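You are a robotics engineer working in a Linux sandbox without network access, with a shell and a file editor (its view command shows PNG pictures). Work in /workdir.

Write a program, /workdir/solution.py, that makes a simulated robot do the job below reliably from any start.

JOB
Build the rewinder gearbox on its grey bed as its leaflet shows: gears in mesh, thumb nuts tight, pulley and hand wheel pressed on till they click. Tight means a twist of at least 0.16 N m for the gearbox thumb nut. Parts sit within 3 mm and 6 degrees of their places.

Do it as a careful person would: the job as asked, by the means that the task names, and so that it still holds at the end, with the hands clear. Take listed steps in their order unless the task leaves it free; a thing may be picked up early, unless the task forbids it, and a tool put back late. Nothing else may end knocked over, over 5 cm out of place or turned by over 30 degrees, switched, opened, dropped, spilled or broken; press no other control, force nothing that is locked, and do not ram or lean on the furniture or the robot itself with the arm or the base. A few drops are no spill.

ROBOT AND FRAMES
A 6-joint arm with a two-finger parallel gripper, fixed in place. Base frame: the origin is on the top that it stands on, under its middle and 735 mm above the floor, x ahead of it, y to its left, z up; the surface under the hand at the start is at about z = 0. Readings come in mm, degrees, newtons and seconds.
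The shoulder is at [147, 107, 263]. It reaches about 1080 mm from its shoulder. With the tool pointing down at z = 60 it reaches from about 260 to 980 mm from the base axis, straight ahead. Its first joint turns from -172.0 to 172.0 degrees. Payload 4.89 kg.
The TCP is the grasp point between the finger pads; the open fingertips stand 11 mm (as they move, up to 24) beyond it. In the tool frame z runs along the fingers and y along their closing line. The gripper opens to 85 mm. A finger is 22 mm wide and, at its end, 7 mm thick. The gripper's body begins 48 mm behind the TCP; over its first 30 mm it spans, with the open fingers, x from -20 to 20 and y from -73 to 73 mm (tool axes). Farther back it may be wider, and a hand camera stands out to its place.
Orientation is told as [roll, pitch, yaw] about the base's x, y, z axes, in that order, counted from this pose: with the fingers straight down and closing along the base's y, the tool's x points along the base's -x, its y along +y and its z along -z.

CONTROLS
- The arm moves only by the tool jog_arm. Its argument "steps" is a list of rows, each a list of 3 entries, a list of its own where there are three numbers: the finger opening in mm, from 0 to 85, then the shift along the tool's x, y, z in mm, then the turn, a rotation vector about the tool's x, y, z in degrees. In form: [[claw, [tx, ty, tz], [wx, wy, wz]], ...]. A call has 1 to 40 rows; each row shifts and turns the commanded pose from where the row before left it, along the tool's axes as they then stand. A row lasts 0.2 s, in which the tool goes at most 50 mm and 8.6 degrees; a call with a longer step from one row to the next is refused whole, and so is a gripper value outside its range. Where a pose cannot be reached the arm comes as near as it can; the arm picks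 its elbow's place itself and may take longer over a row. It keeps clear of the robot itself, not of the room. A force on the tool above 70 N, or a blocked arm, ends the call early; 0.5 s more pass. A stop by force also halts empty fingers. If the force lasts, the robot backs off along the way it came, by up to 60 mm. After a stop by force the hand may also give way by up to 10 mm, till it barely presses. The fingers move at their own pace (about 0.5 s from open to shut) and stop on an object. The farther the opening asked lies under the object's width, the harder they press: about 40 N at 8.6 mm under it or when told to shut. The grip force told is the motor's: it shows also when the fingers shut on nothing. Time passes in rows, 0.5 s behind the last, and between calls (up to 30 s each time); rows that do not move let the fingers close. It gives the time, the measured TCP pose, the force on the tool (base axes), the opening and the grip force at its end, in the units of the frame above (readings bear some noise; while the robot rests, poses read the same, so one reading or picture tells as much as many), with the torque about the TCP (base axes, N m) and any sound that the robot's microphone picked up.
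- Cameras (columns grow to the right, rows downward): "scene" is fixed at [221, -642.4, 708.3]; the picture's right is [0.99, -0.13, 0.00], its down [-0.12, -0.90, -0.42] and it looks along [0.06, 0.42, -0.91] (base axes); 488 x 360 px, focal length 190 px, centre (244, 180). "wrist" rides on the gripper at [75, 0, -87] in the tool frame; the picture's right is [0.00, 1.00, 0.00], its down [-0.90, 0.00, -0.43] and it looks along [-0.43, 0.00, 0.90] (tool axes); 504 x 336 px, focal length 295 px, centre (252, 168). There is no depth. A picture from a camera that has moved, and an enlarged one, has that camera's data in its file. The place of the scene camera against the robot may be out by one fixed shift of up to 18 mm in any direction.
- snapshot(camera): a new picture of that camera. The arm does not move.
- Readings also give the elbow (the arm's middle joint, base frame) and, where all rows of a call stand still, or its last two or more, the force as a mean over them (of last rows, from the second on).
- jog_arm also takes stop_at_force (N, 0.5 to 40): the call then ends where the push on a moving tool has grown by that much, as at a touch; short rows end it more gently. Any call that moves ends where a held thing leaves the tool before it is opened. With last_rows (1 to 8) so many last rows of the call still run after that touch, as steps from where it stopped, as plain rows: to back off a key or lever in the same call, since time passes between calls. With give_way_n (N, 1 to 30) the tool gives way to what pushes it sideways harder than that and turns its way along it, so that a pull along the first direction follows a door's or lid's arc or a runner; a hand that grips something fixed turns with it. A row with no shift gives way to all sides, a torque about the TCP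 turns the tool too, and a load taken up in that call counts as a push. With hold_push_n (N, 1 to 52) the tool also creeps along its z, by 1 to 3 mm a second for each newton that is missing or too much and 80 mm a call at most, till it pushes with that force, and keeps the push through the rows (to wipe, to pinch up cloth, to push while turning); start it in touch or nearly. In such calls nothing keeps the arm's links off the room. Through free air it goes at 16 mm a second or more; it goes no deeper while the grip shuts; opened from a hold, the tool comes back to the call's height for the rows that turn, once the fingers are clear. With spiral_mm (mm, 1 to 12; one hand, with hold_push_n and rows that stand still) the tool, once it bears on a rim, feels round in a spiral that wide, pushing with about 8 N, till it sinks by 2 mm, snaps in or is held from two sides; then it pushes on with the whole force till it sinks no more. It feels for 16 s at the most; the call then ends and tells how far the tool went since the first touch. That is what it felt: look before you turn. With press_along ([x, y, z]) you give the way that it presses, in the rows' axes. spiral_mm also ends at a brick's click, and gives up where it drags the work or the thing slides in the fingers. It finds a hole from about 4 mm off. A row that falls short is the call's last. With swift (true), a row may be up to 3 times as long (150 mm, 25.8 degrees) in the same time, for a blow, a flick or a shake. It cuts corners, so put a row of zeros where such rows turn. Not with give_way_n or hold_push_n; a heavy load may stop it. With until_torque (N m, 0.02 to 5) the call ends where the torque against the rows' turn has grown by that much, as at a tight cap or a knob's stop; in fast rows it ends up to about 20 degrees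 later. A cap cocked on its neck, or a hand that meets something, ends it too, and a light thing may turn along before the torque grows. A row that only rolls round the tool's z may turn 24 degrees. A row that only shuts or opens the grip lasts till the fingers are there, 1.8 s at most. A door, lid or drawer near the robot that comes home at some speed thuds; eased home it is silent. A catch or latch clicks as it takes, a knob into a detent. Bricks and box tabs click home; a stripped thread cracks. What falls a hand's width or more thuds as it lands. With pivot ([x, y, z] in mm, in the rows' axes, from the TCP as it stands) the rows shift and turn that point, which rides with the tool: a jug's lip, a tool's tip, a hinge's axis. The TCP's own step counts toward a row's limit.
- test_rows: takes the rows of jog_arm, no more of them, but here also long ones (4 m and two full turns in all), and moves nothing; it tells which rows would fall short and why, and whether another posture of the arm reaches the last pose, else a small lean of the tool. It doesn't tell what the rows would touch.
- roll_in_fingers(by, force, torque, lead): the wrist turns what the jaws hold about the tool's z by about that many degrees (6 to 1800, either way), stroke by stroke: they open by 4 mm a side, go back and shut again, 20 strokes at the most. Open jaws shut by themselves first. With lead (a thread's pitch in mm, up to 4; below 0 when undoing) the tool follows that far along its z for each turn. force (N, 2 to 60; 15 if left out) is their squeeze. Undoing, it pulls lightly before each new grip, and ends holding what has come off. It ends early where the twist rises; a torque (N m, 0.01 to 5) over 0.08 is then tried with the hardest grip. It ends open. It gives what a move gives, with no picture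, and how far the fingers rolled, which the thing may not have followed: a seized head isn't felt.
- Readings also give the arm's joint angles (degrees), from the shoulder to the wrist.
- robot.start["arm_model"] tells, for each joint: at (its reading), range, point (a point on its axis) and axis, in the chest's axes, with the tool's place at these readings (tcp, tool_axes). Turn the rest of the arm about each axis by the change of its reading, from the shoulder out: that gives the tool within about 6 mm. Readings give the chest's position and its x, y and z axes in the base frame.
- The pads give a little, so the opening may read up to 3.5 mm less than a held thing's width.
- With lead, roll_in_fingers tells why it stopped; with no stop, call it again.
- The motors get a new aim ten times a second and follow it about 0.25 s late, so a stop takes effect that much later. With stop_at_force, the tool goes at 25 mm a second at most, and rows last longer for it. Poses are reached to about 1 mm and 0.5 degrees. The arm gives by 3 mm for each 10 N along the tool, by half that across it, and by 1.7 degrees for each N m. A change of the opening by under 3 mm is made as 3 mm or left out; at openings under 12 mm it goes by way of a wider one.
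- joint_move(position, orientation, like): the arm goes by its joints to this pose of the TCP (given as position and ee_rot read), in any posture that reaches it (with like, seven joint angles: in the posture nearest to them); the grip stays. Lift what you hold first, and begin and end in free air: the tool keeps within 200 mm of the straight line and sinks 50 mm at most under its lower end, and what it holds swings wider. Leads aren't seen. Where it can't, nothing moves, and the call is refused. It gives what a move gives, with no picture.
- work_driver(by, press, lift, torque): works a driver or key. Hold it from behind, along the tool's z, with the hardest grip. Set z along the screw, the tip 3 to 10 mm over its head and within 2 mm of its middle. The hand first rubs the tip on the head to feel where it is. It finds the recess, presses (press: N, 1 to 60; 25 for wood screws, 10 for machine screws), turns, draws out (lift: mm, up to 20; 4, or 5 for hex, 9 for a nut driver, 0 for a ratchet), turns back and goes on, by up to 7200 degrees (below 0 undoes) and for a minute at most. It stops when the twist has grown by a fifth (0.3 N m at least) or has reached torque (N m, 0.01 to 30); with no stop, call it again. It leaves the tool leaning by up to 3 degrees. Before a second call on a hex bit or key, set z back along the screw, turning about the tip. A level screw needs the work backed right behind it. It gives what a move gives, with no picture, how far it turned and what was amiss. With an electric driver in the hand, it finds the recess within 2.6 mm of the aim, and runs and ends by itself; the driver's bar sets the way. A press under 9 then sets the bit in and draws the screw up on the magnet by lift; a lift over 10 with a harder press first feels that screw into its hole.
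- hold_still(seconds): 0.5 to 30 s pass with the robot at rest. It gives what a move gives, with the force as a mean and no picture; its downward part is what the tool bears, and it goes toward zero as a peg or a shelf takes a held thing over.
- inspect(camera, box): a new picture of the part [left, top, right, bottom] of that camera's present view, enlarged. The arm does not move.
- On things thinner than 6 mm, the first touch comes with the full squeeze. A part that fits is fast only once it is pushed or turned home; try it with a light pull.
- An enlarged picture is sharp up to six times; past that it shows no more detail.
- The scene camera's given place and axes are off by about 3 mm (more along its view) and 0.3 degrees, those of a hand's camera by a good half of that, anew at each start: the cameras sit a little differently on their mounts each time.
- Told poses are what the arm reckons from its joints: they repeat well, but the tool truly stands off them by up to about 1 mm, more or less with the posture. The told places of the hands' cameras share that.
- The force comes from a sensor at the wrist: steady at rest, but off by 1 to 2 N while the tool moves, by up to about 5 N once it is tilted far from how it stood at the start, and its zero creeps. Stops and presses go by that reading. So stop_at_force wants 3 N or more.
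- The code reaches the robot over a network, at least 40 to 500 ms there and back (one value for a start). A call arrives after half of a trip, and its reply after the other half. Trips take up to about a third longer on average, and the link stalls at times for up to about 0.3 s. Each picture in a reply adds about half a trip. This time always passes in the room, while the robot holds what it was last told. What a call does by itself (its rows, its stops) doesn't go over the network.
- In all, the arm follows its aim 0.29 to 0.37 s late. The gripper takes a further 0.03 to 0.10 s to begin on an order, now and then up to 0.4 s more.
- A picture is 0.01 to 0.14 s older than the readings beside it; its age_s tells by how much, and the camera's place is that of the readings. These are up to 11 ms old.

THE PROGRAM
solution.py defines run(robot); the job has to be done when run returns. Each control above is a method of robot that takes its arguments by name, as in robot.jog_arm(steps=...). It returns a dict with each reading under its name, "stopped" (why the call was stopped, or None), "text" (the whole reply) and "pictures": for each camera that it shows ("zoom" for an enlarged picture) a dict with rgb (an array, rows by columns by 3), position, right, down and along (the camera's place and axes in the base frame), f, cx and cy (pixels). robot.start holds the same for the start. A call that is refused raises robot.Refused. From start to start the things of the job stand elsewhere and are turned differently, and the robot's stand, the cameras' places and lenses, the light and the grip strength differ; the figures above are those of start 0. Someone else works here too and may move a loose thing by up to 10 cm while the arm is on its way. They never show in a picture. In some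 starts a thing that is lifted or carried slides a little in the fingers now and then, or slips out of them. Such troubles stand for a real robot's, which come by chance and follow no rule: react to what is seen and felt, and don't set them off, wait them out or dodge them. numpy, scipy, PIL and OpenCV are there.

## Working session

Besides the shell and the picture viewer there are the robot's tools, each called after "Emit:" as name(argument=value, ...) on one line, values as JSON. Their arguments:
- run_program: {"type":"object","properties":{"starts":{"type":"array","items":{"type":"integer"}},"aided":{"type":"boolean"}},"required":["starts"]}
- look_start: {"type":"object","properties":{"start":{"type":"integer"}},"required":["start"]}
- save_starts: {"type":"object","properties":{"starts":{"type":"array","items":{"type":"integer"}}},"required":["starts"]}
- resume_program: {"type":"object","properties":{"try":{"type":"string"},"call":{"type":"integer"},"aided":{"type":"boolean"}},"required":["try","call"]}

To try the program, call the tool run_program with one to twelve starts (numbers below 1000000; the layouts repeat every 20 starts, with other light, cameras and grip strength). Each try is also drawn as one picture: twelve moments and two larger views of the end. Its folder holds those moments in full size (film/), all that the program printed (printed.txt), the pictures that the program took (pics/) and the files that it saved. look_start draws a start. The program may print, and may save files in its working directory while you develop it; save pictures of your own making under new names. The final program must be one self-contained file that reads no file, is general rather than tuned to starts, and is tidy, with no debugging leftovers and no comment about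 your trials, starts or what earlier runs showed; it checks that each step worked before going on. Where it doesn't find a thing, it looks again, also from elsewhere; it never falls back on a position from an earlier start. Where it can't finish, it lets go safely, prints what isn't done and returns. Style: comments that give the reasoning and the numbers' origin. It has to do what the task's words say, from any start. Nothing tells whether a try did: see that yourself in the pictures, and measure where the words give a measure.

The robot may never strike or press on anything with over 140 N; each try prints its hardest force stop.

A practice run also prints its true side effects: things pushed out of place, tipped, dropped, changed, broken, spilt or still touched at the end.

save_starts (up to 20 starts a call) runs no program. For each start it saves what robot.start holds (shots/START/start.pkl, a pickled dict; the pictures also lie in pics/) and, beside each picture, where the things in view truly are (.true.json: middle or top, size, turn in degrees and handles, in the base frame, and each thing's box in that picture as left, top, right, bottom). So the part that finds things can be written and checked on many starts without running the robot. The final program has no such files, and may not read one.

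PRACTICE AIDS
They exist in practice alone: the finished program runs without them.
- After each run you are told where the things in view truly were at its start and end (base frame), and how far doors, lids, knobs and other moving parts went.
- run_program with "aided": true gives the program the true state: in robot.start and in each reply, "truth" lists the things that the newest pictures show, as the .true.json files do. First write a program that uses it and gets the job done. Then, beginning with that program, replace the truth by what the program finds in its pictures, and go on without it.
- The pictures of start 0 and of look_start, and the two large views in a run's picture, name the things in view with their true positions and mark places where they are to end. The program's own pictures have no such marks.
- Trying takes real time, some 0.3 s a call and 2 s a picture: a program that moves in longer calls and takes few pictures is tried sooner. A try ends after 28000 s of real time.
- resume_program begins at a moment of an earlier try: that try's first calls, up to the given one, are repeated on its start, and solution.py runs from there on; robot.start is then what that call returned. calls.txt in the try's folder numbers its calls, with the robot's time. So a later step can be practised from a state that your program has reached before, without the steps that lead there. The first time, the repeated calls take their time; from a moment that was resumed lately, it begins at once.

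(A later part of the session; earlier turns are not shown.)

```bash
cd /workdir && cat src/a_base.py src/b_pics.py
```

```text
import functools
import itertools
import math
import re

import cv2
import numpy as np
from scipy.optimize import least_squares
from scipy.spatial import cKDTree
from scipy.spatial.distance import cdist
from scipy.spatial.transform import Rotation

# ---------------------------------------------------------------- geometry

UP = np.array([0.0, 0.0, 1.0])
DOWN = np.diag([-1.0, 1.0, -1.0])       # the tool's axes at roll = pitch = yaw = 0


def turn(vector):
    """Rotation matrix of a rotation vector in degrees."""
    return Rotation.from_rotvec(np.asarray(vector, float), degrees=True).as_matrix()


def turn_of(matrix):
    return Rotation.from_matrix(matrix).as_rotvec(degrees=True)


def about_z(angle):
    c, s = math.cos(math.radians(angle)), math.sin(math.radians(angle))
    return np.array([[c, -s, 0.0], [s, c, 0.0], [0.0, 0.0, 1.0]])


def about_y(angle):
    c, s = math.cos(math.radians(angle)), math.sin(math.radians(angle))
    return np.array([[c, 0.0, s], [0.0, 1.0, 0.0], [-s, 0.0, c]])


def tool_axes(yaw, lean=0.0):
    """Fingers down, closing level; a positive lean raises the camera's side."""
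    return about_z(yaw) @ about_y(lean) @ DOWN


def heading(vector):
    return math.degrees(math.atan2(vector[1], vector[0]))


def along(angle):
    return about_z(angle)[:, 0]


def wrap(angle, period=360.0):
    return (angle + period / 2) % period - period / 2


def unit(vector):
    return vector / np.linalg.norm(vector, axis=-1, keepdims=True)


def apart(a, b):
    """Level distance of two points."""
    return math.hypot(a[0] - b[0], a[1] - b[1])


def at_height(point, z):
    return np.array([point[0], point[1], z], float)


class Pose:
    """A place and axes (columns) in an outer frame."""

    def __init__(self, p, R=None):
        self.p = np.array(p, float)
        self.R = np.eye(3) if R is None else np.array(R, float)

    def __matmul__(self, inner):
        return Pose(self.p + self.R @ inner.p, self.R @ inner.R)

    def inverse(self):
        return Pose(-self.R.T @ self.p, self.R.T)

    def out(self, points):
        return np.asarray(points, float) @ self.R.T + self.p

    def into(self, points):
        return (np.asarray(points, float) - self.p) @ self.R

    def shifted(self, shift):
        return Pose(self.p + shift, self.R)

    def raised(self, dz):
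        return Pose(self.p + UP * dz, self.R)

    def toward(self, other, share):
        return Pose(self.p + share * (other.p - self.p), turn(share * turn_of(other.R @ self.R.T)) @ self.R)


class Trouble(Exception):
    """A step did not work; the text says what was seen or felt."""


class NoWay(Trouble):
    """No clear way was found; the arm has not moved."""


class Slipped(Trouble):
    """The held part has left the fingers."""


# ---------------------------------------------------------------- the arm

# Link lengths as robot.start["arm_model"] gives them.
SHOULDER = np.array([60.0, 0.0, 263.0])     # where the first two joint axes cross
UPPER_ARM, FOREARM = 425.0, 392.2
WRIST_ASIDE, WRIST_LINK, WRIST_TO_TCP = 134.0, 100.0, 242.0
ROLL_LIMIT = 170.0                          # the last joint ends at 175 degrees
INNER_REACH = 285.0                         # nearer than this the wrist meets the robot's column


class Posture:
    """The arm's elbow-up posture for a tool pose."""

    def __init__(self, pose):
        z = pose.R[:, 2]
        self.wrist = pose.p - WRIST_TO_TCP * z
        w = self.wrist - SHOULDER
        self.radius = max(math.hypot(w[0], w[1]), WRIST_ASIDE + 1)
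        self.swing = heading(w) - math.degrees(math.asin(WRIST_ASIDE / self.radius))
        ahead, left = along(self.swing), along(self.swing + 90)
        self.forearm_end = self.wrist - WRIST_LINK * unit(np.cross(z, left)) - WRIST_ASIDE * left
        a, b = (self.forearm_end - SHOULDER) @ ahead, self.forearm_end[2] - SHOULDER[2]
        self.stretch = math.hypot(a, b)
        fold = (UPPER_ARM ** 2 + self.stretch ** 2 - FOREARM ** 2) / (2 * UPPER_ARM * self.stretch)
        rise = math.atan2(b, a) + math.acos(min(1.0, max(-1.0, fold)))
        self.elbow = SHOULDER + UPPER_ARM * (math.cos(rise) * ahead + math.sin(rise) * UP)
        y0 = unit(left - (left @ z) * z)
        y = pose.R[:, 1]
        self.roll = math.degrees(math.atan2(np.cross(y0, y) @ z, y0 @ y))

    def reachable(self, spare=0.0):
        # 5 mm short of the straight arm the elbow still bends by 13 degrees and steers well.
        return (self.stretch < UPPER_ARM + FOREARM - 5 - spare and self.radius > INNER_REACH + spare
                and abs(self.roll) < ROLL_LIMIT - spare / 2)


def between(a, b, arc=False):
    """Poses from a to b, one row apart. The last joint is never led through its end stop;
    with arc the way goes round the robot's column instead of straight."""
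    whole = turn_of(b.R @ a.R.T)
    pa, pb = Posture(a), Posture(b)
    spin = (pb.swing - pa.swing) - (pb.roll - pa.roll)
    if np.linalg.norm(whole) < 30 and abs(spin) < 90:
        spin = 0.0
    rest = turn_of(about_z(-spin) @ b.R @ a.R.T)
    count = max(1, math.ceil(np.linalg.norm(b.p - a.p) / (32 if arc else 45)),
                math.ceil((abs(spin) + np.linalg.norm(rest)) / 8.0))
    poses = []
    for t in np.arange(1, count + 1) / count:
        p = a.p + t * (b.p - a.p)
        if arc:
            ra, rb = apart(a.p, SHOULDER), apart(b.p, SHOULDER)
            ha, hb = heading(a.p - SHOULDER), heading(b.p - SHOULDER)
            p = at_height(SHOULDER + along(ha + t * (hb - ha)) * (ra + t * (rb - ra)), p[2])
        poses.append(Pose(p, about_z(t * spin) @ turn(t * rest) @ a.R))
    return poses


class Arm:
    """Turns poses into rows of jog_arm and keeps the newest readings."""

    def __init__(self, robot):
        self.robot = robot
        self.heard = []
        self.take(robot.start)
        self.claw = 85.0

    def take(self, reply):
        R = Rotation.from_euler("xyz", reply["ee_rot"], degrees=True).as_matrix() @ DOWN
        self.pose = self.aim = Pose(reply["position"], R)
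        self.force = np.array(reply["contact_force"], float)
        self.gap = reply["finger_gap"]
        if reply.get("heard"):
            self.heard.append(str(reply["heard"]))
        return reply

    def rows(self, poses):
        rows, before = [], self.aim
        for pose in poses:
            step = before.inverse() @ pose
            rows.append([float(self.claw), step.p.tolist(), turn_of(step.R).tolist()])
            before = pose
        return rows

    def still(self, count):
        return [[float(self.claw), [0.0, 0.0, 0.0], [0.0, 0.0, 0.0]] for _ in range(count)]

    def jog(self, rows, **options):
        """Runs the rows, 40 a call; returns why it stopped early, or None."""
        for first in range(0, len(rows), 40):
            stopped = self.take(self.robot.jog_arm(steps=rows[first:first + 40], **options))["stopped"]
            if stopped and "left the tool" in stopped:
                raise Slipped("it slipped out of the fingers")
            if stopped:
                return stopped
        return None

    def follow(self, poses, **options):
        """Rows count from the commanded pose, which is not told, so `aim` keeps track of it."""
        stopped = self.jog(self.rows(poses) + self.still(1), **options)
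        miss = poses[-1].inverse() @ self.pose
        if not stopped and np.linalg.norm(self.force) > 4:
            self.aim = poses[-1]        # the arm gives under a load
        elif not stopped and np.linalg.norm(miss.p) < 1.5:
            # The servo lands within 0.6 mm, so only a share of a small miss is a wrong idea of the aim.
            self.aim = poses[-1] @ Pose(0.4 * miss.p, turn(0.4 * turn_of(miss.R)))
        return stopped

    def move(self, poses):
        """Goes through free air to the last of these poses."""
        for _ in range(3):
            stopped = self.follow(poses)
            if stopped:
                raise Trouble("the arm was stopped: " + stopped)
            if np.linalg.norm(self.pose.p - poses[-1].p) < 1.5:
                return
            poses = between(self.aim, poses[-1])
        if np.linalg.norm(self.pose.p - poses[-1].p) > 6:
            raise Trouble("the arm does not get where it should")

    def go(self, pose):
        self.move(between(self.aim, pose))

    def feel(self, pose, force, by_way_of=()):
        """Goes toward the pose till it meets that force; tells whether it met something."""
        poses = [self.aim]
        for goal in (*by_way_of, pose):
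            poses += between(poses[-1], goal)
        if not self.follow(poses[1:], stop_at_force=force):
            return np.linalg.norm(self.force) > 4
        # After such a stop the commanded pose lies on the rows' line, as far along as the tool got.
        line = [a.toward(b, np.clip((self.pose.p - a.p) @ (b.p - a.p) / (np.sum((b.p - a.p) ** 2) + 1e-9), 0, 1))
                for a, b in zip(poses, poses[1:])]
        self.aim = min(line, key=lambda k: np.linalg.norm(k.p - self.pose.p))
        return True

    def allows(self, poses):
        """Whether the robot's own check for reach and self-collision passes these poses."""
        picks = poses[::-1][::len(poses) // 40 + 1][::-1]
        return "would fall short" not in self.robot.test_rows(steps=self.rows(picks))

    def set_claw(self, opening):
        self.claw = opening
        self.follow([self.aim])


# ---------------------------------------------------------------- pictures

# The hand camera as the robot's description gives it: right, down and along in the tool's axes.
MOUNT = Pose([75.0, 0.0, -87.0], np.array([[0.0, 1.0, 0.0], [-0.9027, 0.0, -0.4302], [-0.4302, 0.0, 0.9027]]).T)
MOUNT.R = Rotation.from_matrix(MOUNT.R).as_matrix()
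WIDTH, HEIGHT = 504, 336


def tip_reach(gap):
    """How far the fingertips stand beyond the TCP. Each finger swings on a 57.5 mm link,
    which gives the described 11 mm when open and 24 mm when shut."""
    return math.sqrt(57.5 ** 2 - (gap / 2 - 5.7) ** 2) - 33.0


class View:
    """A picture of the hand camera and the pose of the tool that it was taken from."""

    def __init__(self, eye, picture, tool, gap):
        self.eye, self.tool, self.gap = eye, tool, gap
        self.f, self.centre = picture["f"], np.array([picture["cx"], picture["cy"]], float)
        self.rgb = np.asarray(picture["rgb"], np.float32) if "rgb" in picture else None
        self.slopes, self.paints, self.open = {}, {}, None

    @property
    def camera(self):
        return self.tool @ self.eye.mount

    def project(self, points, camera=None):
        q = (camera or self.camera).into(points)
        return self.centre + self.f * q[..., :2] / np.maximum(q[..., 2:], 1e-3)

    def rays(self, pixels):
        q = (np.asarray(pixels, float) - self.centre) / self.f
        return np.concatenate([q, np.ones_like(q[..., :1])], -1) @ self.camera.R.T

    def on_level(self, pixels, z):
        rays, origin = self.rays(pixels), self.camera.p
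        return origin + rays * (z - origin[2]) / np.minimum(rays[..., 2:], -1e-3)

    def scale(self, point):
        """Pixels a millimetre at that point."""
        return self.f / max(self.camera.into(point)[2], 1.0)

    def behind_fingers(self, points):
        """Whether the line of sight to each point passes through a finger or its links."""
        origin, q = self.eye.mount.p, self.tool.into(points)
        tip, hidden = tip_reach(self.gap), np.zeros(q.shape[:-1], bool)
        for x in (19.0, 11.5, 8.0, 4.0, 0.0, -4.0, -8.0, -11.5):
            t = (x - origin[0]) / np.minimum(q[..., 0] - origin[0], -1e-3)
            y = np.abs(origin[1] + t * (q[..., 1] - origin[1])) - self.gap / 2
            back = tip - (origin[2] + t * (q[..., 2] - origin[2]))
            hidden |= (t < 1) & (back > (-1 if x < 12 else 36)) & (y > -0.6) & (y < 10 + 0.6 * back)
        return hidden

    def shows(self, points, border=3):
        pixels = self.project(points)
        inside = (pixels > border).all(-1) & (pixels < [WIDTH - border, HEIGHT - border]).all(-1)
        return inside & ~self.behind_fingers(points)

    def slope(self, blur):
        """Structure tensor of the colour picture, in units of its own grain."""
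        if blur not in self.slopes:
            smooth = cv2.GaussianBlur(self.rgb, (0, 0), blur)
            gx, gy = (cv2.Sobel(smooth, cv2.CV_32F, i, 1 - i) for i in (1, 0))
            tensor = np.dstack([(gx * gx).sum(2), (gx * gy).sum(2), (gy * gy).sum(2)])
            self.slopes[blur] = tensor / max(np.percentile(tensor[..., 0] + tensor[..., 2], 45), 1.0)
        return self.slopes[blur]

    def edge_strength(self, pixels, normals, blur):
        t = sample(self.slope(blur), pixels)
        nx, ny = normals[..., 0], normals[..., 1]
        return np.sqrt(np.maximum(t[..., 0] * nx * nx + 2 * t[..., 1] * nx * ny + t[..., 2] * ny * ny, 0))


def sample(image, pixels):
    """Bilinear look-up on a 2-D array of pixel places; a pixel's middle is at +0.5."""
    q = np.clip(pixels - 0.5, -9, 9999).astype(np.float32)
    return cv2.remap(image, q[..., 0], q[..., 1], cv2.INTER_LINEAR)


class Eye:
    """The hand camera, with its mount as calibrated at this start."""

    def __init__(self, arm):
        self.arm = arm
        self.mount = MOUNT
        self.lens = {key: arm.robot.start["pictures"]["wrist"][key] for key in ("f", "cx", "cy")}
        self.wood = None            # the bench's chroma, which takes out the camera's colour cast

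    def blind(self, tool, gap=85.0):
        """The geometry of a picture from that pose, without taking it."""
        return View(self, self.lens, tool, gap)

    def view(self, picture):
        # The picture's axes are told more finely than ee_rot, so the tool's axes come from them.
        axes = np.stack([picture["right"], picture["down"], picture["along"]], 1)
        R = Rotation.from_matrix(axes).as_matrix() @ MOUNT.R.T
        return View(self, picture, Pose(self.arm.pose.p, R), self.arm.gap)

    def wide(self):
        return self.view(self.arm.robot.snapshot(camera="wrist")["pictures"]["wrist"])

    def close(self, points, margin):
        """An enlarged picture of these points, with a margin in mm; six times at the most."""
        blind = self.blind(self.arm.pose)
        points = np.atleast_2d(points)
        pixels, pad = blind.project(points), margin * blind.scale(points.mean(0))
        low, high = pixels.min(0) - pad, pixels.max(0) + pad
        high_px = 2 * int(min(max((high[1] - low[1]) / 2, (high[0] - low[0]) / 3, 28), HEIGHT / 2))
        size = np.array([high_px * 3 // 2, high_px])
        corner = np.clip((low + high - size) / 2, 0, [WIDTH, HEIGHT] - size).astype(int)
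        reply = self.arm.robot.inspect(camera="wrist", box=[int(k) for k in (*corner, *(corner + size))])
        return self.view(reply["pictures"]["zoom"])


def level_grid(frame, half_u, half_v, step):
    """Points of a level raster round a frame's origin; rows run along its y, columns along its x."""
    u, v = np.meshgrid(np.arange(-half_u, half_u + 1e-6, step), np.arange(-half_v, half_v + 1e-6, step))
    return frame.out(np.dstack([u, v, np.zeros_like(u)]))


def chroma(rgb):
    """Log red/green, log blue/green and log brightness; the first two hardly change with shade."""
    logs = np.log(rgb + 4.0)
    return np.stack([logs[..., 0] - logs[..., 1], logs[..., 2] - logs[..., 1], np.log(rgb.max(-1) + 4.0)], -1)


def wood_chroma(view):
    """The commonest warm colour of a picture of the bench."""
    c = chroma(cv2.GaussianBlur(view.rgb, (0, 0), 1.5)).reshape(-1, 3)
    warm = c[(c[:, 0] - c[:, 1] > 0.25) & (c[:, 2] > math.log(45))]
    if len(warm) < 2000:
        return None
    middle = np.median(warm[:, :2], 0)
    for _ in range(5):
        near = warm[np.abs(warm[:, :2] - middle).max(1) < 0.08]
        middle = near[:, :2].mean(0) if len(near) else middle
    return middle


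def against_wood(view, wood, blur=0.8):
    """Chroma and brightness of each pixel, counted from those of the bench."""
    c = chroma(cv2.GaussianBlur(view.rgb, (0, 0), blur))
    c[..., :2] -= wood
    bench = ((np.abs(c[..., :2]).max(2) < 0.08) & (c[..., 2] > np.percentile(c[..., 2], 75) - 0.7)).astype(np.float32)
    overall = np.median(c[..., 2][bench > 0]) if bench.sum() > 200 else np.median(c[..., 2])
    small = [cv2.resize(k, None, fx=0.125, fy=0.125, interpolation=cv2.INTER_AREA) for k in (bench * c[..., 2], bench)]
    total, weight = (cv2.GaussianBlur(k, (0, 0), 4) for k in small)
    c[..., 2] -= cv2.resize((total + 0.01 * overall) / (weight + 0.01), (WIDTH, HEIGHT))
    return c
```

```bash
cd /workdir && cat src/c_fit.py src/d_parts.py
```

```text
# ---------------------------------------------------------------- fitting edges

ALL, NEAR, FAR = 0, 1, -1       # which half of a ring can be seen, as from the camera


class Outline:
    """The edges of a thing in its own frame: rings about its z (radius, height, half, and
    optionally x, y), round walls (radius, from, to) and straight lines (start, end)."""

    def __init__(self, rings=(), walls=(), lines=()):
        self.rings, self.walls, self.lines = rings, walls, lines

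    def edges(self, pose, view):
        """Points on the edges that the view shows, with their directions."""
        eye = pose.into(view.camera.p)
        points, ways = [], []
        for radius, z, half, *middle in self.rings:
            a = np.linspace(0, 2 * math.pi, int(np.clip(8 * radius, 32, 90)), endpoint=False)
            out = np.stack([np.cos(a), np.sin(a), 0 * a], 1)
            ring = radius * out + [*(middle or (0, 0)), z]
            facing = (out * unit(eye - ring)).sum(1)
            seen = np.ones(len(a), bool) if half == ALL else facing > 0.04 if half == NEAR else facing < -0.02
            points.append(ring[seen])
            ways.append(np.cross(UP, out)[seen])
        lines = [(np.array(a, float), np.array(b, float)) for a, b in self.lines]
        for radius, low, high in self.walls:
            off = math.hypot(eye[0], eye[1])
            if off > 2 * radius:
                for side in (-1, 1):
                    rim = radius * along(heading(eye) + side * math.degrees(math.acos(radius / off)))
                    lines.append((rim + UP * low, rim + UP * high))
        for a, b in lines:
            count = int(np.clip(np.linalg.norm(b - a) / 1.5, 3, 40))
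            points.append(np.linspace(a, b, count))
            ways.append(np.tile(unit(b - a), (count, 1)))
        points, ways = pose.out(np.concatenate(points)), np.concatenate(ways) @ pose.R.T
        seen = view.shows(points)
        points, ways = points[seen], ways[seen]
        pixels = view.project(points)
        run = unit(view.project(points + 0.01 * ways) - pixels + 1e-12)
        return points, pixels, run[:, ::-1] * [1, -1]


def edge_score(view, pixels, normals, blur):
    """0 to 1 for each point: how clearly an edge runs there in the expected direction."""
    s = view.edge_strength(pixels, normals, blur) - 1.5 * view.edge_strength(pixels, normals[..., ::-1] * [1, -1], blur)
    s = np.maximum(s, 0)
    return s / (s + 3)


def slide(view, outline, pose, span, ways=np.eye(3)[:2]):
    """Shifts the outline along two directions, by up to span mm, to where it meets most edges."""
    score = 0.0
    for last in (False, True):
        points, pixels, normals = outline.edges(pose, view)
        if len(points) < 12:
            return pose, 0.0
        scale = view.scale(points.mean(0))
        step = 0.8 / scale if last else max(span / 18, 1.0 / scale)
        ticks = np.arange(-math.ceil(span / step), math.ceil(span / step) + 1) * step
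        shifts = np.stack(np.meshgrid(ticks, ticks), -1).reshape(-1, 2)
        rate = np.stack([view.project(points + way) - pixels for way in ways])
        blur = 1.0 if last else min(3.0, max(1.0, round(0.6 * step * scale)))
        scores = edge_score(view, pixels + np.tensordot(shifts, rate, 1), normals, blur).mean(1)
        pose, score, span = pose.shifted(shifts[scores.argmax()] @ ways), scores.max(), 1.5 * step
    return pose, score


def refine(views, outline, pose, freedom, reaches=(4, 3, 2, 2)):
    """Least-squares fit of the outline to the nearest edges, within reaches (pixels).
    freedom lists (shift, turn) pairs in the base frame, each as large as is thought likely.
    Returns the pose and the share of the outline that lies on an edge."""
    shifts, turns = (np.array([k[i] for k in freedom], float) for i in (0, 1))
    start, amount, share = pose, np.zeros(len(freedom)), 0.0
    for reach in reaches:
        rates, offsets, weights = [], [], []
        for view in views:
            points, pixels, normals = outline.edges(pose, view)
            if len(points) < 6:
                continue
            ticks = np.arange(-reach - 0.25, reach + 0.3, 0.25)
            s = view.edge_strength(pixels[:, None] + normals[:, None] * ticks[:, None], normals[:, None], 1.0)
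            crest = (s[:, 1:-1] >= s[:, :-2]) & (s[:, 1:-1] > s[:, 2:])
            merit = np.where(crest, s[:, 1:-1] * np.exp(-(ticks[1:-1] / reach) ** 2), 0)
            strength = merit.max(1)
            offsets.append(ticks[1:-1][merit.argmax(1)])
            weights.append(np.where(strength > 2.2, strength / (strength + 4), 0))
            moved = [points + 0.01 * (shift + np.cross(np.radians(spin), points - pose.p)) for shift, spin in zip(shifts, turns)]
            rates.append(np.stack([((view.project(m) - pixels) * normals).sum(1) / 0.01 for m in moved], 1))
        if not rates:
            return start, 0.0
        rate, offset, weight = np.concatenate(rates), np.concatenate(offsets), np.concatenate(weights)
        change = np.zeros(len(freedom))
        for tolerance in (reach, reach / 2, 0.7, 0.7):
            # Neighbouring points share their errors, so each counts as 2 px uncertain.
            w = weight / (1 + ((offset - rate @ change) / tolerance) ** 2) / 2.0 ** 2
            change = np.linalg.solve(rate.T @ (rate * w[:, None]) + np.eye(len(amount)), rate.T @ (w * offset) - amount)
        amount += change
        pose = Pose(start.p + amount @ shifts, turn(amount @ turns) @ start.R)
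        share = np.mean((weight > 0) & (np.abs(offset - rate @ change) < 1.2))
    return pose, share


NONE = np.zeros(3)
ON_BENCH = [([5, 0, 0], NONE), ([0, 5, 0], NONE)]
YAW_FREE = [(NONE, [0, 0, 3])]


def meeting(far, first, near, second, height):
    """Joins the fits of a part in two views, each made as if the bench were at its known height.
    That height is good to 1.5 mm and a fit to 0.5 mm; the nearer view counts more."""
    slants = [(pose.raised(height).p - view.camera.p) / (pose.p[2] + height - view.camera.p[2])
              for view, pose in ((far, first), (near, second))]
    gap, spread = second.p - first.p, slants[1] - slants[0]
    dz = -(gap @ spread) / (spread @ spread + (0.5 / 1.5) ** 2)
    return Pose(0.3 * (first.p + dz * slants[0]) + 0.7 * (second.p + dz * slants[1]), second.R)


# ---------------------------------------------------------------- the bed

# Measured from pictures. The bed's frame: x along the holes from the purple gear's place to the
# orange one's, y toward the leaflet, z from the bench.
BED_TOP = 22.0
HOLES = (-54.0, -18.0, 18.0, 54.0)
STUDS = (-100.0, 100.0)
STUD_TOP = 90.0
BORE_TOP = BED_TOP - 1.2     # under the faint chamfer begins the dark bore, the edge that shows best
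HOLE = Outline(rings=[(4.05, BORE_TOP, ALL)])
BED_HOLES = Outline(rings=[(*ring, u, 0.0) for u in HOLES for ring in HOLE.rings])


def bar_kernel(angle, step, parts):
    """A raster pattern of rectangles (half length, half width, weight), turned by the angle."""
    size = math.hypot(*np.max(parts, 0)[:2]) // step * step
    q = np.abs(level_grid(Pose(NONE), size, size, step) @ about_z(angle))
    kernel = np.zeros(q.shape[:2], np.float32)
    for half_u, half_v, weight in parts:
        kernel[(q[..., 0] <= half_u) & (q[..., 1] <= half_v)] = weight
    for sign in (1, -1):
        kernel[kernel * sign > 0] /= max(np.abs(kernel[kernel * sign > 0]).sum(), 1e-9)
    return kernel


def best_bar(mask, grid, step, parts):
    """Where and at what angle a pattern of rectangles matches a mask best: (score, pose)."""
    best = (-1.0, None)
    for angle in range(0, 180, 4):
        match = cv2.filter2D(mask, -1, bar_kernel(angle, step, parts), borderType=cv2.BORDER_CONSTANT)
        at = np.unravel_index(match.argmax(), match.shape)
        if match[at] > best[0]:
            best = (float(match[at]), Pose(grid[at], about_z(angle)))
    return best


def hole_contrast(view, bed, span, twist):
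    """Shifts and turns the bed till four dark spots lie at its holes: (contrast, pose)."""
    light = np.log(cv2.GaussianBlur(view.rgb.mean(2), (0, 0), max(0.6, 1.2 * view.scale(bed.p))) + 4)
    ticks = np.linspace(-span, span, 25)
    shifts = np.stack([*np.meshgrid(ticks, ticks), np.zeros((25, 25))], -1).reshape(-1, 1, 3)
    spots = np.array([[u + du, dv, BED_TOP] for u in HOLES for du, dv in ((0, 0), (-10, 0), (10, 0), (0, -10), (0, 10))])
    best = (-1.0, bed)
    for angle in np.linspace(-twist, twist, 9):
        pose = Pose(bed.p, about_z(angle) @ bed.R)
        value = sample(light, view.project(pose.out(spots) + shifts)).reshape(-1, 4, 5)
        contrast = value[..., 1:].min(2) - value[..., 0]
        contrast = 0.8 * contrast.min(1) + 0.2 * contrast.mean(1)
        if contrast.max() > best[0]:
            best = (float(contrast.max()), pose.shifted(shifts[contrast.argmax(), 0]))
    return best


def spot_bed(view, wood):
    """The bed in an overview: a dark grey 256 x 68 mm bar with four holes. None if it isn't there."""
    c = against_wood(view, wood)
    grey = (np.abs(c[..., 0] + 0.24) < 0.16) & (np.abs(c[..., 1] - 0.38) < 0.2) & (c[..., 2] < -0.1) & (c[..., 2] > -1.5)
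    grid = level_grid(Pose([560, 0, 8]), 480, 720, 4)
    mask = sample(grey.astype(np.float32), view.project(grid)) * view.shows(grid)
    score, bed = best_bar(mask.astype(np.float32), grid, 4, [(150, 56, -1), (134, 40, 0), (126, 32, 1)])
    if score < 0.5:
        return None
    contrast, bed = hole_contrast(view, Pose(at_height(bed.p, 0), bed.R), 14, 5)
    return bed if contrast > 0.2 else None


def label_side(view, bed):
    """Above 0 if the bed's white lettering lies toward its -y, as it has to."""
    ink = []
    for side in (-1, 1):
        grid = level_grid(bed @ Pose([0, 26 * side, 8]), 45, 5, 0.5)
        strip = sample(view.rgb.mean(2), view.project(grid))
        ink.append(np.diff(cv2.GaussianBlur(strip, (0, 0), 1), axis=1).std() / strip.mean())
    return ink[0] - ink[1]


def calibrate(eye, views, bed):
    """Finds the camera's true mount and the bed's place together, from the holes as seen with the
    hand turned several ways. Returns the bed and the error that is left, in mm."""
    sights = []
    for view in views:
        rough, _ = slide(view, BED_HOLES, hole_contrast(view, bed, 9, 2)[1], 1.5)
        rough, _ = refine([view], BED_HOLES, rough, ON_BENCH + YAW_FREE)
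        for u in HOLES:
            hole, share = refine([view], HOLE, rough @ Pose([u, 0, 0]), ON_BENCH, (2, 2))
            if share > 0.4:
                sights.append((view, u, view.project(hole.raised(BORE_TOP).p)))
    if min(sum(u == hole for _, u, _ in sights) for hole in HOLES) < 3:
        return bed, math.inf

    def apply(x):
        eye.mount = MOUNT @ Pose(x[:3], turn(x[3:6]))
        return Pose(bed.p + x[6:9], about_z(x[9]) @ bed.R)

    def errors(x):
        pose = apply(x)
        misses = [(view.on_level(pixel, pose.p[2] + BORE_TOP) - pose.out([u, 0, 0]))[:2] for view, u, pixel in sights]
        # A sighting is good to 0.1 mm; the mount is off by some 2 mm and 0.2 degrees.
        return np.concatenate([np.ravel(misses) / 0.1, x[:3] / 2.0, x[3:6] / 0.2])

    result = least_squares(errors, np.zeros(10), loss="soft_l1")
    return apply(result.x), 0.1 * float(np.sqrt(np.mean(result.fun[:-6] ** 2)))


# ---------------------------------------------------------------- the parts

def circle(radius, z, count):
    a = np.linspace(0, 2 * math.pi, count, endpoint=False)
    return np.stack([radius * np.cos(a), radius * np.sin(a), z + 0 * a], 1)


class Disc:
    """An upright cylinder: corners span its hull, points lie on its faces about 6 mm apart."""

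    def __init__(self, radius, low, high, x=0.0):
        count = max(8, int(radius * 1.2))
        self.corners = np.concatenate([circle(radius, z, 20) for z in (low, high)]) + [x, 0, 0]
        wall = [circle(radius, z, count) for z in np.linspace(low, high, math.ceil((high - low) / 9) + 1)]
        face = [circle(r, high, max(6, int(r * 1.2))) for r in np.arange(radius - 6, 0, -7.0)]
        self.points = np.concatenate(wall + face + [[[0, 0, high]]]) + [x, 0, 0]


class Block:
    def __init__(self, half_x, half_y, top):
        self.corners = np.array([[x, y, z] for x in (-half_x, half_x) for y in (-half_y, half_y) for z in (0, top)], float)
        x, y = (np.linspace(-h, h, math.ceil(h / 3) + 1) for h in (half_x, half_y))
        self.points = np.stack(np.meshgrid(x, y, [top]), -1).reshape(-1, 3)


class Kind:
    """A kind of part; its frame lies in the middle of its foot. It is gripped where it is `width` wide,
    with the fingertips at height `tips`. It looks the same after a turn by `period` about its z."""

    def __init__(self, name, colour, solids, outline, width=0.0, tips=0.0, count=1, period=0):
        self.name, self.colour, self.solids, self.outline = name, colour, solids, outline
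        self.width, self.tips, self.count, self.period = width, tips, count, period
        self.points = np.concatenate([solid.points for solid in solids])
        self.corners = np.concatenate([solid.corners for solid in solids])
        self.radius, self.height = np.hypot(*self.corners.T[:2]).max(), self.corners[:, 2].max()


def spacer_kind(name, h):
    outline = Outline(rings=[(7.3, h, ALL), (4.2, h - 0.8, ALL), (7.5, 0.3, NEAR)], walls=[(7.5, 1, h - 1)])
    return Kind(name + " spacer", "white", [Disc(7.5, 0, h)], outline, 15.0, max(2.0, h - 22.0))


def hub_outline(low, h):
    return Outline(rings=[(4.2, h - 0.8, ALL), (6.0, h, ALL), (7.0, h - 1, FAR)], walls=[(7.0, low, h - 2)])


# All sizes were measured from enlarged pictures. The fingers take 20 mm of a part's length where
# it has so much, and keep 2 mm over the bench or over a gear's big wheel. On the pulley they go
# down to the bench, to get both of its thin flanges.
WHEEL, PINION = Disc(25.5, 0, 8), Disc(13.5, 8, 19)
PINION_BORE = Outline(rings=[(4.2, 18.2, ALL), (5.0, 19, FAR)])
SHAFT = Kind("shaft", "steel", [Disc(4, 0, 72)],
             Outline(rings=[(2.8, 72, ALL), (4.0, 70.8, ALL)], walls=[(4.0, 40, 69)]), 8.0, 52.0, count=4)
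SPACERS = [spacer_kind(*k) for k in (("short", 8), ("medium", 18), ("long", 28), ("extra long", 38))]
PURPLE = Kind("purple gear", "purple", [WHEEL, PINION, Disc(7, 19, 62)], hub_outline(24, 62), 14.0, 40.0)
GREEN = Kind("green gear", "green", [WHEEL, PINION], PINION_BORE, 27.0, 10.0)
YELLOW = Kind("yellow gear", "yellow", [WHEEL, PINION], PINION_BORE, 27.0, 10.0)
ORANGE = Kind("orange gear", "orange", [WHEEL, Disc(7, 8, 32)], hub_outline(10, 32), 14.0, 12.0)
GEARS = [PURPLE, GREEN, YELLOW, ORANGE]
PILLAR = Kind("pillar", "teal", [Disc(9, 0, 49)],
              Outline(rings=[(8.8, 49, ALL), (3.2, 48.2, ALL), (9.0, 0.3, NEAR)], walls=[(9.0, 1, 48)]), 18.0, 28.0, count=2)
NUT = Kind("thumb nut", "red", [Disc(12.5, 0, 14)], Outline(rings=[(5.15, 14, ALL), (3.4, 14, ALL)]), 25.0, 2.0, count=2)
PULLEY = Kind("pulley", "blue", [Disc(17, 0, 12.7), Disc(8.6, 12.7, 14)],
              Outline(rings=[(16.9, 12.6, ALL), (8.6, 14, ALL), (17.0, 0.3, NEAR)]), 34.0, 0.3)
HAND_WHEEL = Kind("hand wheel", "blue", [Disc(28, 0, 11), Disc(9.4, 11, 14)],
                  Outline(rings=[(27.8, 11, FAR), (9.4, 14, ALL), (28.0, 0.3, NEAR)]), 56.0, 2.0)
COVER_HOLES = ((-100, 3.3), (-54, 7.5), (-18, 4.4), (18, 4.4), (54, 7.5), (100, 3.3))
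COVER = Kind("cover", "teal", [Block(112, 16, 8)],
             Outline(rings=[(r, 8, ALL, u, 0) for u, r in COVER_HOLES],
                     lines=[((-100, v, 8), (100, v, 8)) for v in (-16, 16)]), 32.0, 2.0, period=180)
RACK = Kind("rack", "black", [Block(70, 18, 20)], None, period=180)
RACK_HOLES, RACK_FLOOR = (-51.0, -17.0, 17.0, 51.0), 4.0
LOOSE_KINDS = [RACK, COVER, *GEARS, HAND_WHEEL, PULLEY, PILLAR, NUT, *SPACERS]
BED_SOLIDS = [Block(134, 34, 8), Block(112, 16, BED_TOP)] + [Disc(3, BED_TOP, STUD_TOP, u) for u in STUDS]


class Part:
    """A part on the bench; score tells how well it matched, from 0 to 1 for one seen from close by."""

    def __init__(self, kind, pose, score=0.0):
        self.kind, self.pose, self.score, self.fitted = kind, pose, score, False

    @property
    def points(self):
        return self.pose.out(self.kind.points)

    def overlaps(self, other):
        """Whether the middle of either lies within the other, as seen from above."""
        return any(np.hypot(*(a.points - b.points.mean(0))[:, :2].T).min() < 7 for a, b in ((self, other), (other, self)))
```

```bash
cd /workdir && cat src/e_find.py src/f_room.py
```

```text
# ---------------------------------------------------------------- finding things

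# Chroma of each paint, counted from the bench's, as measured in pictures.
PAINTS = {"red": (0.96, 0.18), "green": (-0.72, -0.94), "orange": (0.89, -0.80), "purple": (0.48, 1.18),
          "teal": (-1.30, 0.12), "blue": (-0.62, 1.02), "yellow": (0.08, -1.32), "white": (-0.11, 0.19)}


def ramp(value, low, high):
    return np.clip((value - low) / (high - low), 0, 1).astype(np.float32)


def paint(view, colour):
    """0 to 1 for each pixel: how well it has that colour."""
    if colour not in view.paints:
        if "all" not in view.paints:
            view.paints["all"] = against_wood(view, view.eye.wood)
        c = view.paints["all"]
        if colour == "wood":
            share = ramp(np.hypot(c[..., 0], c[..., 1]), 0.15, 0.09) * ramp(c[..., 2], -1.4, -1.0)
        elif colour == "black":
            share = ramp(c[..., 2], -1.1, -1.5) * ramp(np.hypot(c[..., 0] + 0.1, c[..., 1] - 0.15), 0.6, 0.4)
        else:
            size = math.hypot(*PAINTS[colour])
            way = np.array(PAINTS[colour], np.float32) / size
            depth, aside = c[..., :2] @ way / size, np.abs(c[..., :2] @ (way[::-1] * [1, -1]))
            share = ramp(depth, 0.25, 0.65) * ramp(aside / (0.04 + 0.36 * size * np.maximum(depth, 0.6)), 1.2, 0.8)
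            if colour == "white":
                share *= ramp(depth, 2.6, 2.0) * ramp(c[..., 2], -1.9, -1.4)
        view.paints[colour] = share
    return view.paints[colour]


def hull_mask(view, hulls, corner=(0, 0), size=(WIDTH, HEIGHT)):
    """Which pixels of a part of the picture are covered by convex bodies (each as points)."""
    mask = np.zeros((2 * size[1], 2 * size[0]), np.uint8)
    for points in hulls:
        points = points[view.camera.into(points)[:, 2] > 8]
        if len(points) > 2:
            pixels = np.clip(2 * (view.project(points) - corner) - 0.5, -3e4, 3e4)
            cv2.fillConvexPoly(mask, cv2.convexHull((16 * pixels).astype(np.int32)), 255, cv2.LINE_8, 4)
    return cv2.resize(mask, tuple(size), interpolation=cv2.INTER_AREA).astype(np.float32) / 255


def open_pixels(view, hulls=()):
    """1 where the picture shows neither the fingers nor one of these bodies."""
    pixels = np.stack(np.meshgrid(np.arange(2, WIDTH, 4), np.arange(2, HEIGHT, 4)), -1)
    fingers = view.behind_fingers(view.camera.p + 400 * view.rays(pixels)).astype(np.float32)
    covered = np.maximum(cv2.resize(fingers, (WIDTH, HEIGHT)), hull_mask(view, hulls))
    return (cv2.dilate(covered, np.ones((3, 3), np.uint8)) < 0.1).astype(np.float32)


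def crop(image, corner, size):
    return cv2.warpAffine(image, np.array([[1, 0, -corner[0]], [0, 1, -corner[1]]], float), tuple(size), flags=cv2.INTER_NEAREST)


def silhouette_score(view, kind, pose, shifts):
    """For each shift of the part on the bench: by how much more its colour fills its silhouette than
    a band round it, and how much that counts, by the share of it that can be seen."""
    pixels = view.project(pose.out(kind.corners))
    moves = view.project(pose.out(kind.corners).mean(0) + shifts) - view.project(pose.out(kind.corners).mean(0))
    band, span = math.ceil(3.5 * view.scale(pose.p)), int(np.abs(moves).max()) + 2
    if (pixels.max(0) < 0).any() or (pixels.min(0) > [WIDTH, HEIGHT]).any() or np.ptp(pixels, axis=0).max() > 1200 or span > 300:
        return 0.0, 0.0
    corner = np.floor(pixels.min(0)).astype(int) - band
    size = np.ceil(pixels.max(0)).astype(int) + band - corner
    inside = hull_mask(view, [pose.out(solid.corners) for solid in kind.solids], corner, size)
    ring = cv2.dilate(inside, cv2.getStructuringElement(cv2.MORPH_ELLIPSE, (2 * band + 1,) * 2)) - inside
    seen = crop(view.open, corner - span, size + 2 * span)
    colour = seen * crop(paint(view, kind.colour), corner - span, size + 2 * span)
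    sums = [sample(cv2.matchTemplate(image, shape, cv2.TM_CCORR), moves[None] + span + 0.5)[0] / max(shape.sum(), 1)
            for shape in (inside, ring) for image in (colour, seen)]
    return sums[0] / (sums[1] + 0.01) - sums[2] / (sums[3] + 0.01), ramp(sums[1], 0.45, 0.95) * ramp(sums[3], 0.3, 0.6)


def match_silhouette(views, kind, pose, span):
    """The best place within span mm of the pose, by all views together: (score, pose)."""
    ticks = np.linspace(-span, span, 13)
    shifts = np.stack([*np.meshgrid(ticks, ticks), np.zeros((13, 13))], -1).reshape(-1, 3)
    total, weight = np.zeros(len(shifts)), np.full(len(shifts), 0.25)
    for view in views:
        score, share = silhouette_score(view, kind, pose, shifts)
        total, weight = total + score * share, weight + share
    best = (total / weight).argmax()
    return total[best] / weight[best], pose.shifted(shifts[best])


def blobs(view, kind):
    """Patches of the kind's colour and about its size: (middle on the bench, heading of its length)."""
    mask = (paint(view, kind.colour) * view.open > 0.5).astype(np.uint8)
    count, labels, stats, _ = cv2.connectedComponentsWithStats(mask)
    middle, sides = kind.points[:, 2].mean(), np.sort(np.ptp(kind.corners, axis=0))
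    for label in np.flatnonzero(stats[1:, cv2.CC_STAT_AREA] > 12) + 1:
        x, y, w, h, area = stats[label]
        pixels = np.argwhere(labels[y:y + h, x:x + w] == label)[:, ::-1] + [x + 0.5, y + 0.5]
        spots = view.on_level(pixels[::area // 400 + 1], middle)
        area /= view.scale(spots.mean(0)) ** 2
        if 0.3 * sides[0] * sides[1] < area < 2.0 * sides[1] * sides[2]:
            length = np.linalg.eigh(np.cov(spots[:, :2].T))[1][:, 1]
            yield at_height(spots.mean(0), 0), heading(length)


def sightings(views, kind, inside):
    """All places where a part of this kind may stand, the best first: (score, pose)."""
    found, tried = [], []
    for view in views:
        for spot, angle in blobs(view, kind):
            if not inside(spot) or any(apart(spot, other) < 7 for other in tried):
                continue
            tried.append(spot)
            score, pose = match_silhouette(views, kind, Pose(spot, about_z(angle)), 12)
            if score > 0.25:
                turns = (-4, -2, 0, 2, 4) if kind.period else (0,)
                found.append(max((match_silhouette(views, kind, Pose(pose.p, about_z(a) @ pose.R), 4) for a in turns), key=lambda k: k[0]))
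    return sorted(found, key=lambda k: -k[0])


def tent_points(half_width, half_depth, height, step=14.0):
    x, t = np.meshgrid(np.arange(-half_width, half_width + 1, step), np.linspace(-1, 1, int(height / step) * 2 + 1))
    return np.stack([x, t * half_depth, (1 - np.abs(t)) * height], -1).reshape(-1, 3)


LEAFLET = (210.0, 96.0, 265.0)      # a tent card: half width, half depth, height


def find_leaflet(views, bed):
    """The leaflet faces the bed's +y side. It is found by the white margin along its foot and its
    sloping edges, with bare bench just outside of them. Returns (score, pose)."""
    w, d, h = LEAFLET

    def border(inset):
        foot = [(x, inset / math.hypot(d, h)) for x in np.linspace(-w + 12, w - 12, 14)]
        sides = [(side * (w - inset), t) for side in (-1, 1) for t in np.linspace(0.04, 0.3, 7)]
        return np.array([[x, -d + t * d, t * h] if t > 0 else [x, -d + inset, 0] for x, t in foot + sides])

    best = (0.0, bed @ Pose([0, 240, 0]))
    for spans, counts, inset in (((300, 130, 24), (41, 19, 13), 12), ((20, 20, 4), (11, 11, 9), 4), ((4, 4, 1), (9, 9, 5), 2)):
        u, v, angles = (np.linspace(-span, span, count) for span, count in zip(spans, counts))
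        shifts = np.stack(np.meshgrid(u, v, [0]), -1).reshape(-1, 1, 3) @ bed.R.T
        start, best = best[1], (-1.0, None)
        for angle in angles:
            pose = Pose(start.p, about_z(angle) @ start.R)
            total, weight = 0.0, 0.0
            for view in views:
                on, off = (view.project(pose.out(border(k)) + shifts) for k in (inset, -inset))
                seen = sample(view.open, on) * sample(view.open, off)
                wood = paint(view, "wood")
                total = total + seen * (sample(wood, off) - sample(wood, on)) * (0.5 + 0.5 * sample(paint(view, "white"), on))
                weight = weight + seen
            scores = (total / (weight + 0.3)).mean(1)
            if scores.max() > best[0]:
                best = (float(scores.max()), pose.shifted(shifts[scores.argmax(), 0]))
    return best


# ---------------------------------------------------------------- keeping clear

@functools.lru_cache(None)
def hand_boxes(gap):
    """The hand as boxes in the tool's axes, mirrored in y: corner, corner and the room to leave.
    The sizes are those described, and the linkage's as seen in pictures."""
    tip, g = tip_reach(gap), gap / 2
    swing = math.radians(33) - math.asin((g - 5.7) / 57.5)
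    knee, heel = np.array([g + 31, tip - 51]), np.array([37 + 32 * math.cos(swing), -84 + 32 * math.sin(swing)])
    shin, calf = (2 * knee + heel) / 3, (knee + 2 * heel) / 3
    return np.array([
        (-11, g, tip - 20, 11, g + 8, tip, 0),                          # fingertips
        (-11, g, tip - 37, 11, g + 17, tip - 20, 1),                    # rest of the pads
        (-20, min(g, 9), -64, 20, g + 14, tip - 40, 1),                 # inner links
        (-14, g, knee[1], 14, knee[0], tip - 37, 2),                    # outer links, in four steps
        (-14, g, shin[1], 14, max(knee[0], shin[0]), knee[1], 2),
        (-14, g, calf[1], 14, max(shin[0], calf[0]), shin[1], 2),
        (-14, -heel[0], heel[1] - 9, 14, heel[0], calf[1], 2),
        (-20, -42, -78, 20, 42, -48, 2),                                # body
        (-38, -42, -140, 38, 42, -78, 2),
        (38, -46, -104, 96, 46, -68, 5),                                # camera
    ], float)


def hand_corners(tool, gap, first=0):
    picks = [[x, y, z] for x in (0, 3) for y in (1, 4) for z in (2, 5)]
    corners = hand_boxes(gap)[first:, picks].reshape(-1, 3)
    return tool.out(np.concatenate([corners, corners * [1, -1, 1]]))


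LINK_RADIUS = 44.0      # the wrist's links are 80 mm thick; the arm's model is good to some 4 mm


def arm_spine(tool):
    """Points along the middle of the wrist's links and the forearm, with the ends of their housings."""
    posture = Posture(tool)
    wrist, end, z = posture.wrist, posture.forearm_end, tool.R[:, 2]
    middle = end + WRIST_ASIDE * along(posture.swing + 90)
    links = ((wrist + 110 * z, wrist - 20 * z, 6), (1.1 * wrist - 0.1 * middle, 1.1 * middle - 0.1 * wrist, 6),
             (middle, 1.15 * end - 0.15 * middle, 7), (end, posture.elbow, 14))
    return np.concatenate([np.linspace(*link) for link in links])


def box_distance(q, low, high):
    """Signed distance of points to boxes."""
    d = np.maximum(low - q[:, None], q[:, None] - high)
    return np.linalg.norm(np.maximum(d, 0), axis=2) + np.minimum(d.max(2), 0)


def clearance(tool, gap, points, load=None):
    """The least room in mm between the robot, with what it holds (points in the tool's axes),
    and the points; 30 stands for plenty."""
    room, q = 30.0, tool.into(points)
    near = q[(np.abs(q[:, 0] - 28) < 100) & (np.abs(q[:, 1]) < 105) & (np.abs(q[:, 2] + 58) < 112)]
    if len(near):
        boxes = hand_boxes(gap)
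        near[:, 1] = np.abs(near[:, 1])
        room = min(room, (box_distance(near, boxes[:, :3], boxes[:, 3:6]) - boxes[:, 6]).min())
    if load is not None and len(q):
        room = min(room, box_distance(q, load.min(0), load.max(0)).min())
    spine = arm_spine(tool)
    tall = points[points[:, 2] > spine[:, 2].min() - LINK_RADIUS - 30]
    return min(room, cdist(tall, spine).min() - LINK_RADIUS) if len(tall) else room


class Bench:
    """What is known to stand on the bench."""

    def __init__(self, bed):
        self.bed, self.parts = bed, []
        self.fixed = bed.out(np.concatenate([solid.points for solid in BED_SOLIDS]))
        self.hulls = [bed.out(solid.corners) for solid in BED_SOLIDS[:2]]
        self.wall = None                    # how far behind the bed the bench ends
        self.cells = level_grid(Pose(at_height(bed.p, 0), bed.R), 640, 480, 10)
        self.bare = np.zeros(self.cells.shape[:2], bool)        # where the bench's own top was seen
        self.clutter = np.zeros((0, 3))     # tops of whatever else may stand there

    def add_leaflet(self, pose):
        points = pose.out(tent_points(*LEAFLET))
        self.fixed = np.concatenate([self.fixed, points])
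        self.hulls.append(points)

    def map_clutter(self, views):
        """A point that is seen in front of bare wood is empty. What can't be shown empty that way,
        and is neither a part nor the bed or leaflet, is kept away from where there is a choice."""
        tops = np.zeros(self.bare.shape)
        filled, seen = np.ones(self.bare.shape, bool), np.zeros(self.bare.shape, bool)
        for z in range(0, 181, 20):
            points = self.cells + UP * z
            for view in views:
                pixels = view.project(points)
                visible = (sample(view.open, pixels) > 0.5) & (view.camera.into(points)[..., 2] > 8)
                filled &= ~(visible & (sample(cv2.erode(paint(view, "wood"), np.ones((3, 3))), pixels) > 0.5))
                seen |= visible & (z == 0)
            if z == 0:
                self.bare |= ~filled
            tops[filled & seen] = z + 20
        known = cKDTree(self.points()[:, :2]).query(self.cells[..., :2])[0] < 25
        self.clutter = (self.cells + tops[..., None] * UP)[(tops > 0) & ~known]
        wide = cv2.erode(self.bare.astype(np.uint8), np.ones((3, 3), np.uint8)) > 0
        self.wall = max(self.bed.into(self.cells[wide])[:, 1].max() + 15, self.bed.into(self.fixed)[:, 1].max())

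    def on_top(self, point, margin=40):
        """Whether bare bench was seen within that margin of the point."""
        return np.hypot(*(self.cells[self.bare] - point)[:, :2].T).min() < margin

    def points(self, without=None):
        return np.concatenate([self.fixed] + [part.points for part in self.parts if part is not without])

    def points_near(self, point, without=None):
        points = self.points(without)
        return points[(np.hypot(*(points - point)[:, :2].T) < 260) | (points[:, 2] > 100)]

    def room(self, tool, gap, points, load=None):
        """The least room to these points, the bench's top and the wall; below 0 also where out of reach."""
        if not Posture(tool).reachable():
            return -50.0
        corners, spine = hand_corners(tool, gap, 2), arm_spine(tool)
        room = min(clearance(tool, gap, points, load), corners[:, 2].min() - 2, spine[:, 2].min() - LINK_RADIUS - 10)
        if self.wall is not None:
            behind = max(self.bed.into(corners)[:, 1].max(), self.bed.into(spine)[:, 1].max() + LINK_RADIUS)
            room = min(room, self.wall - 12 - behind)
        return room
```

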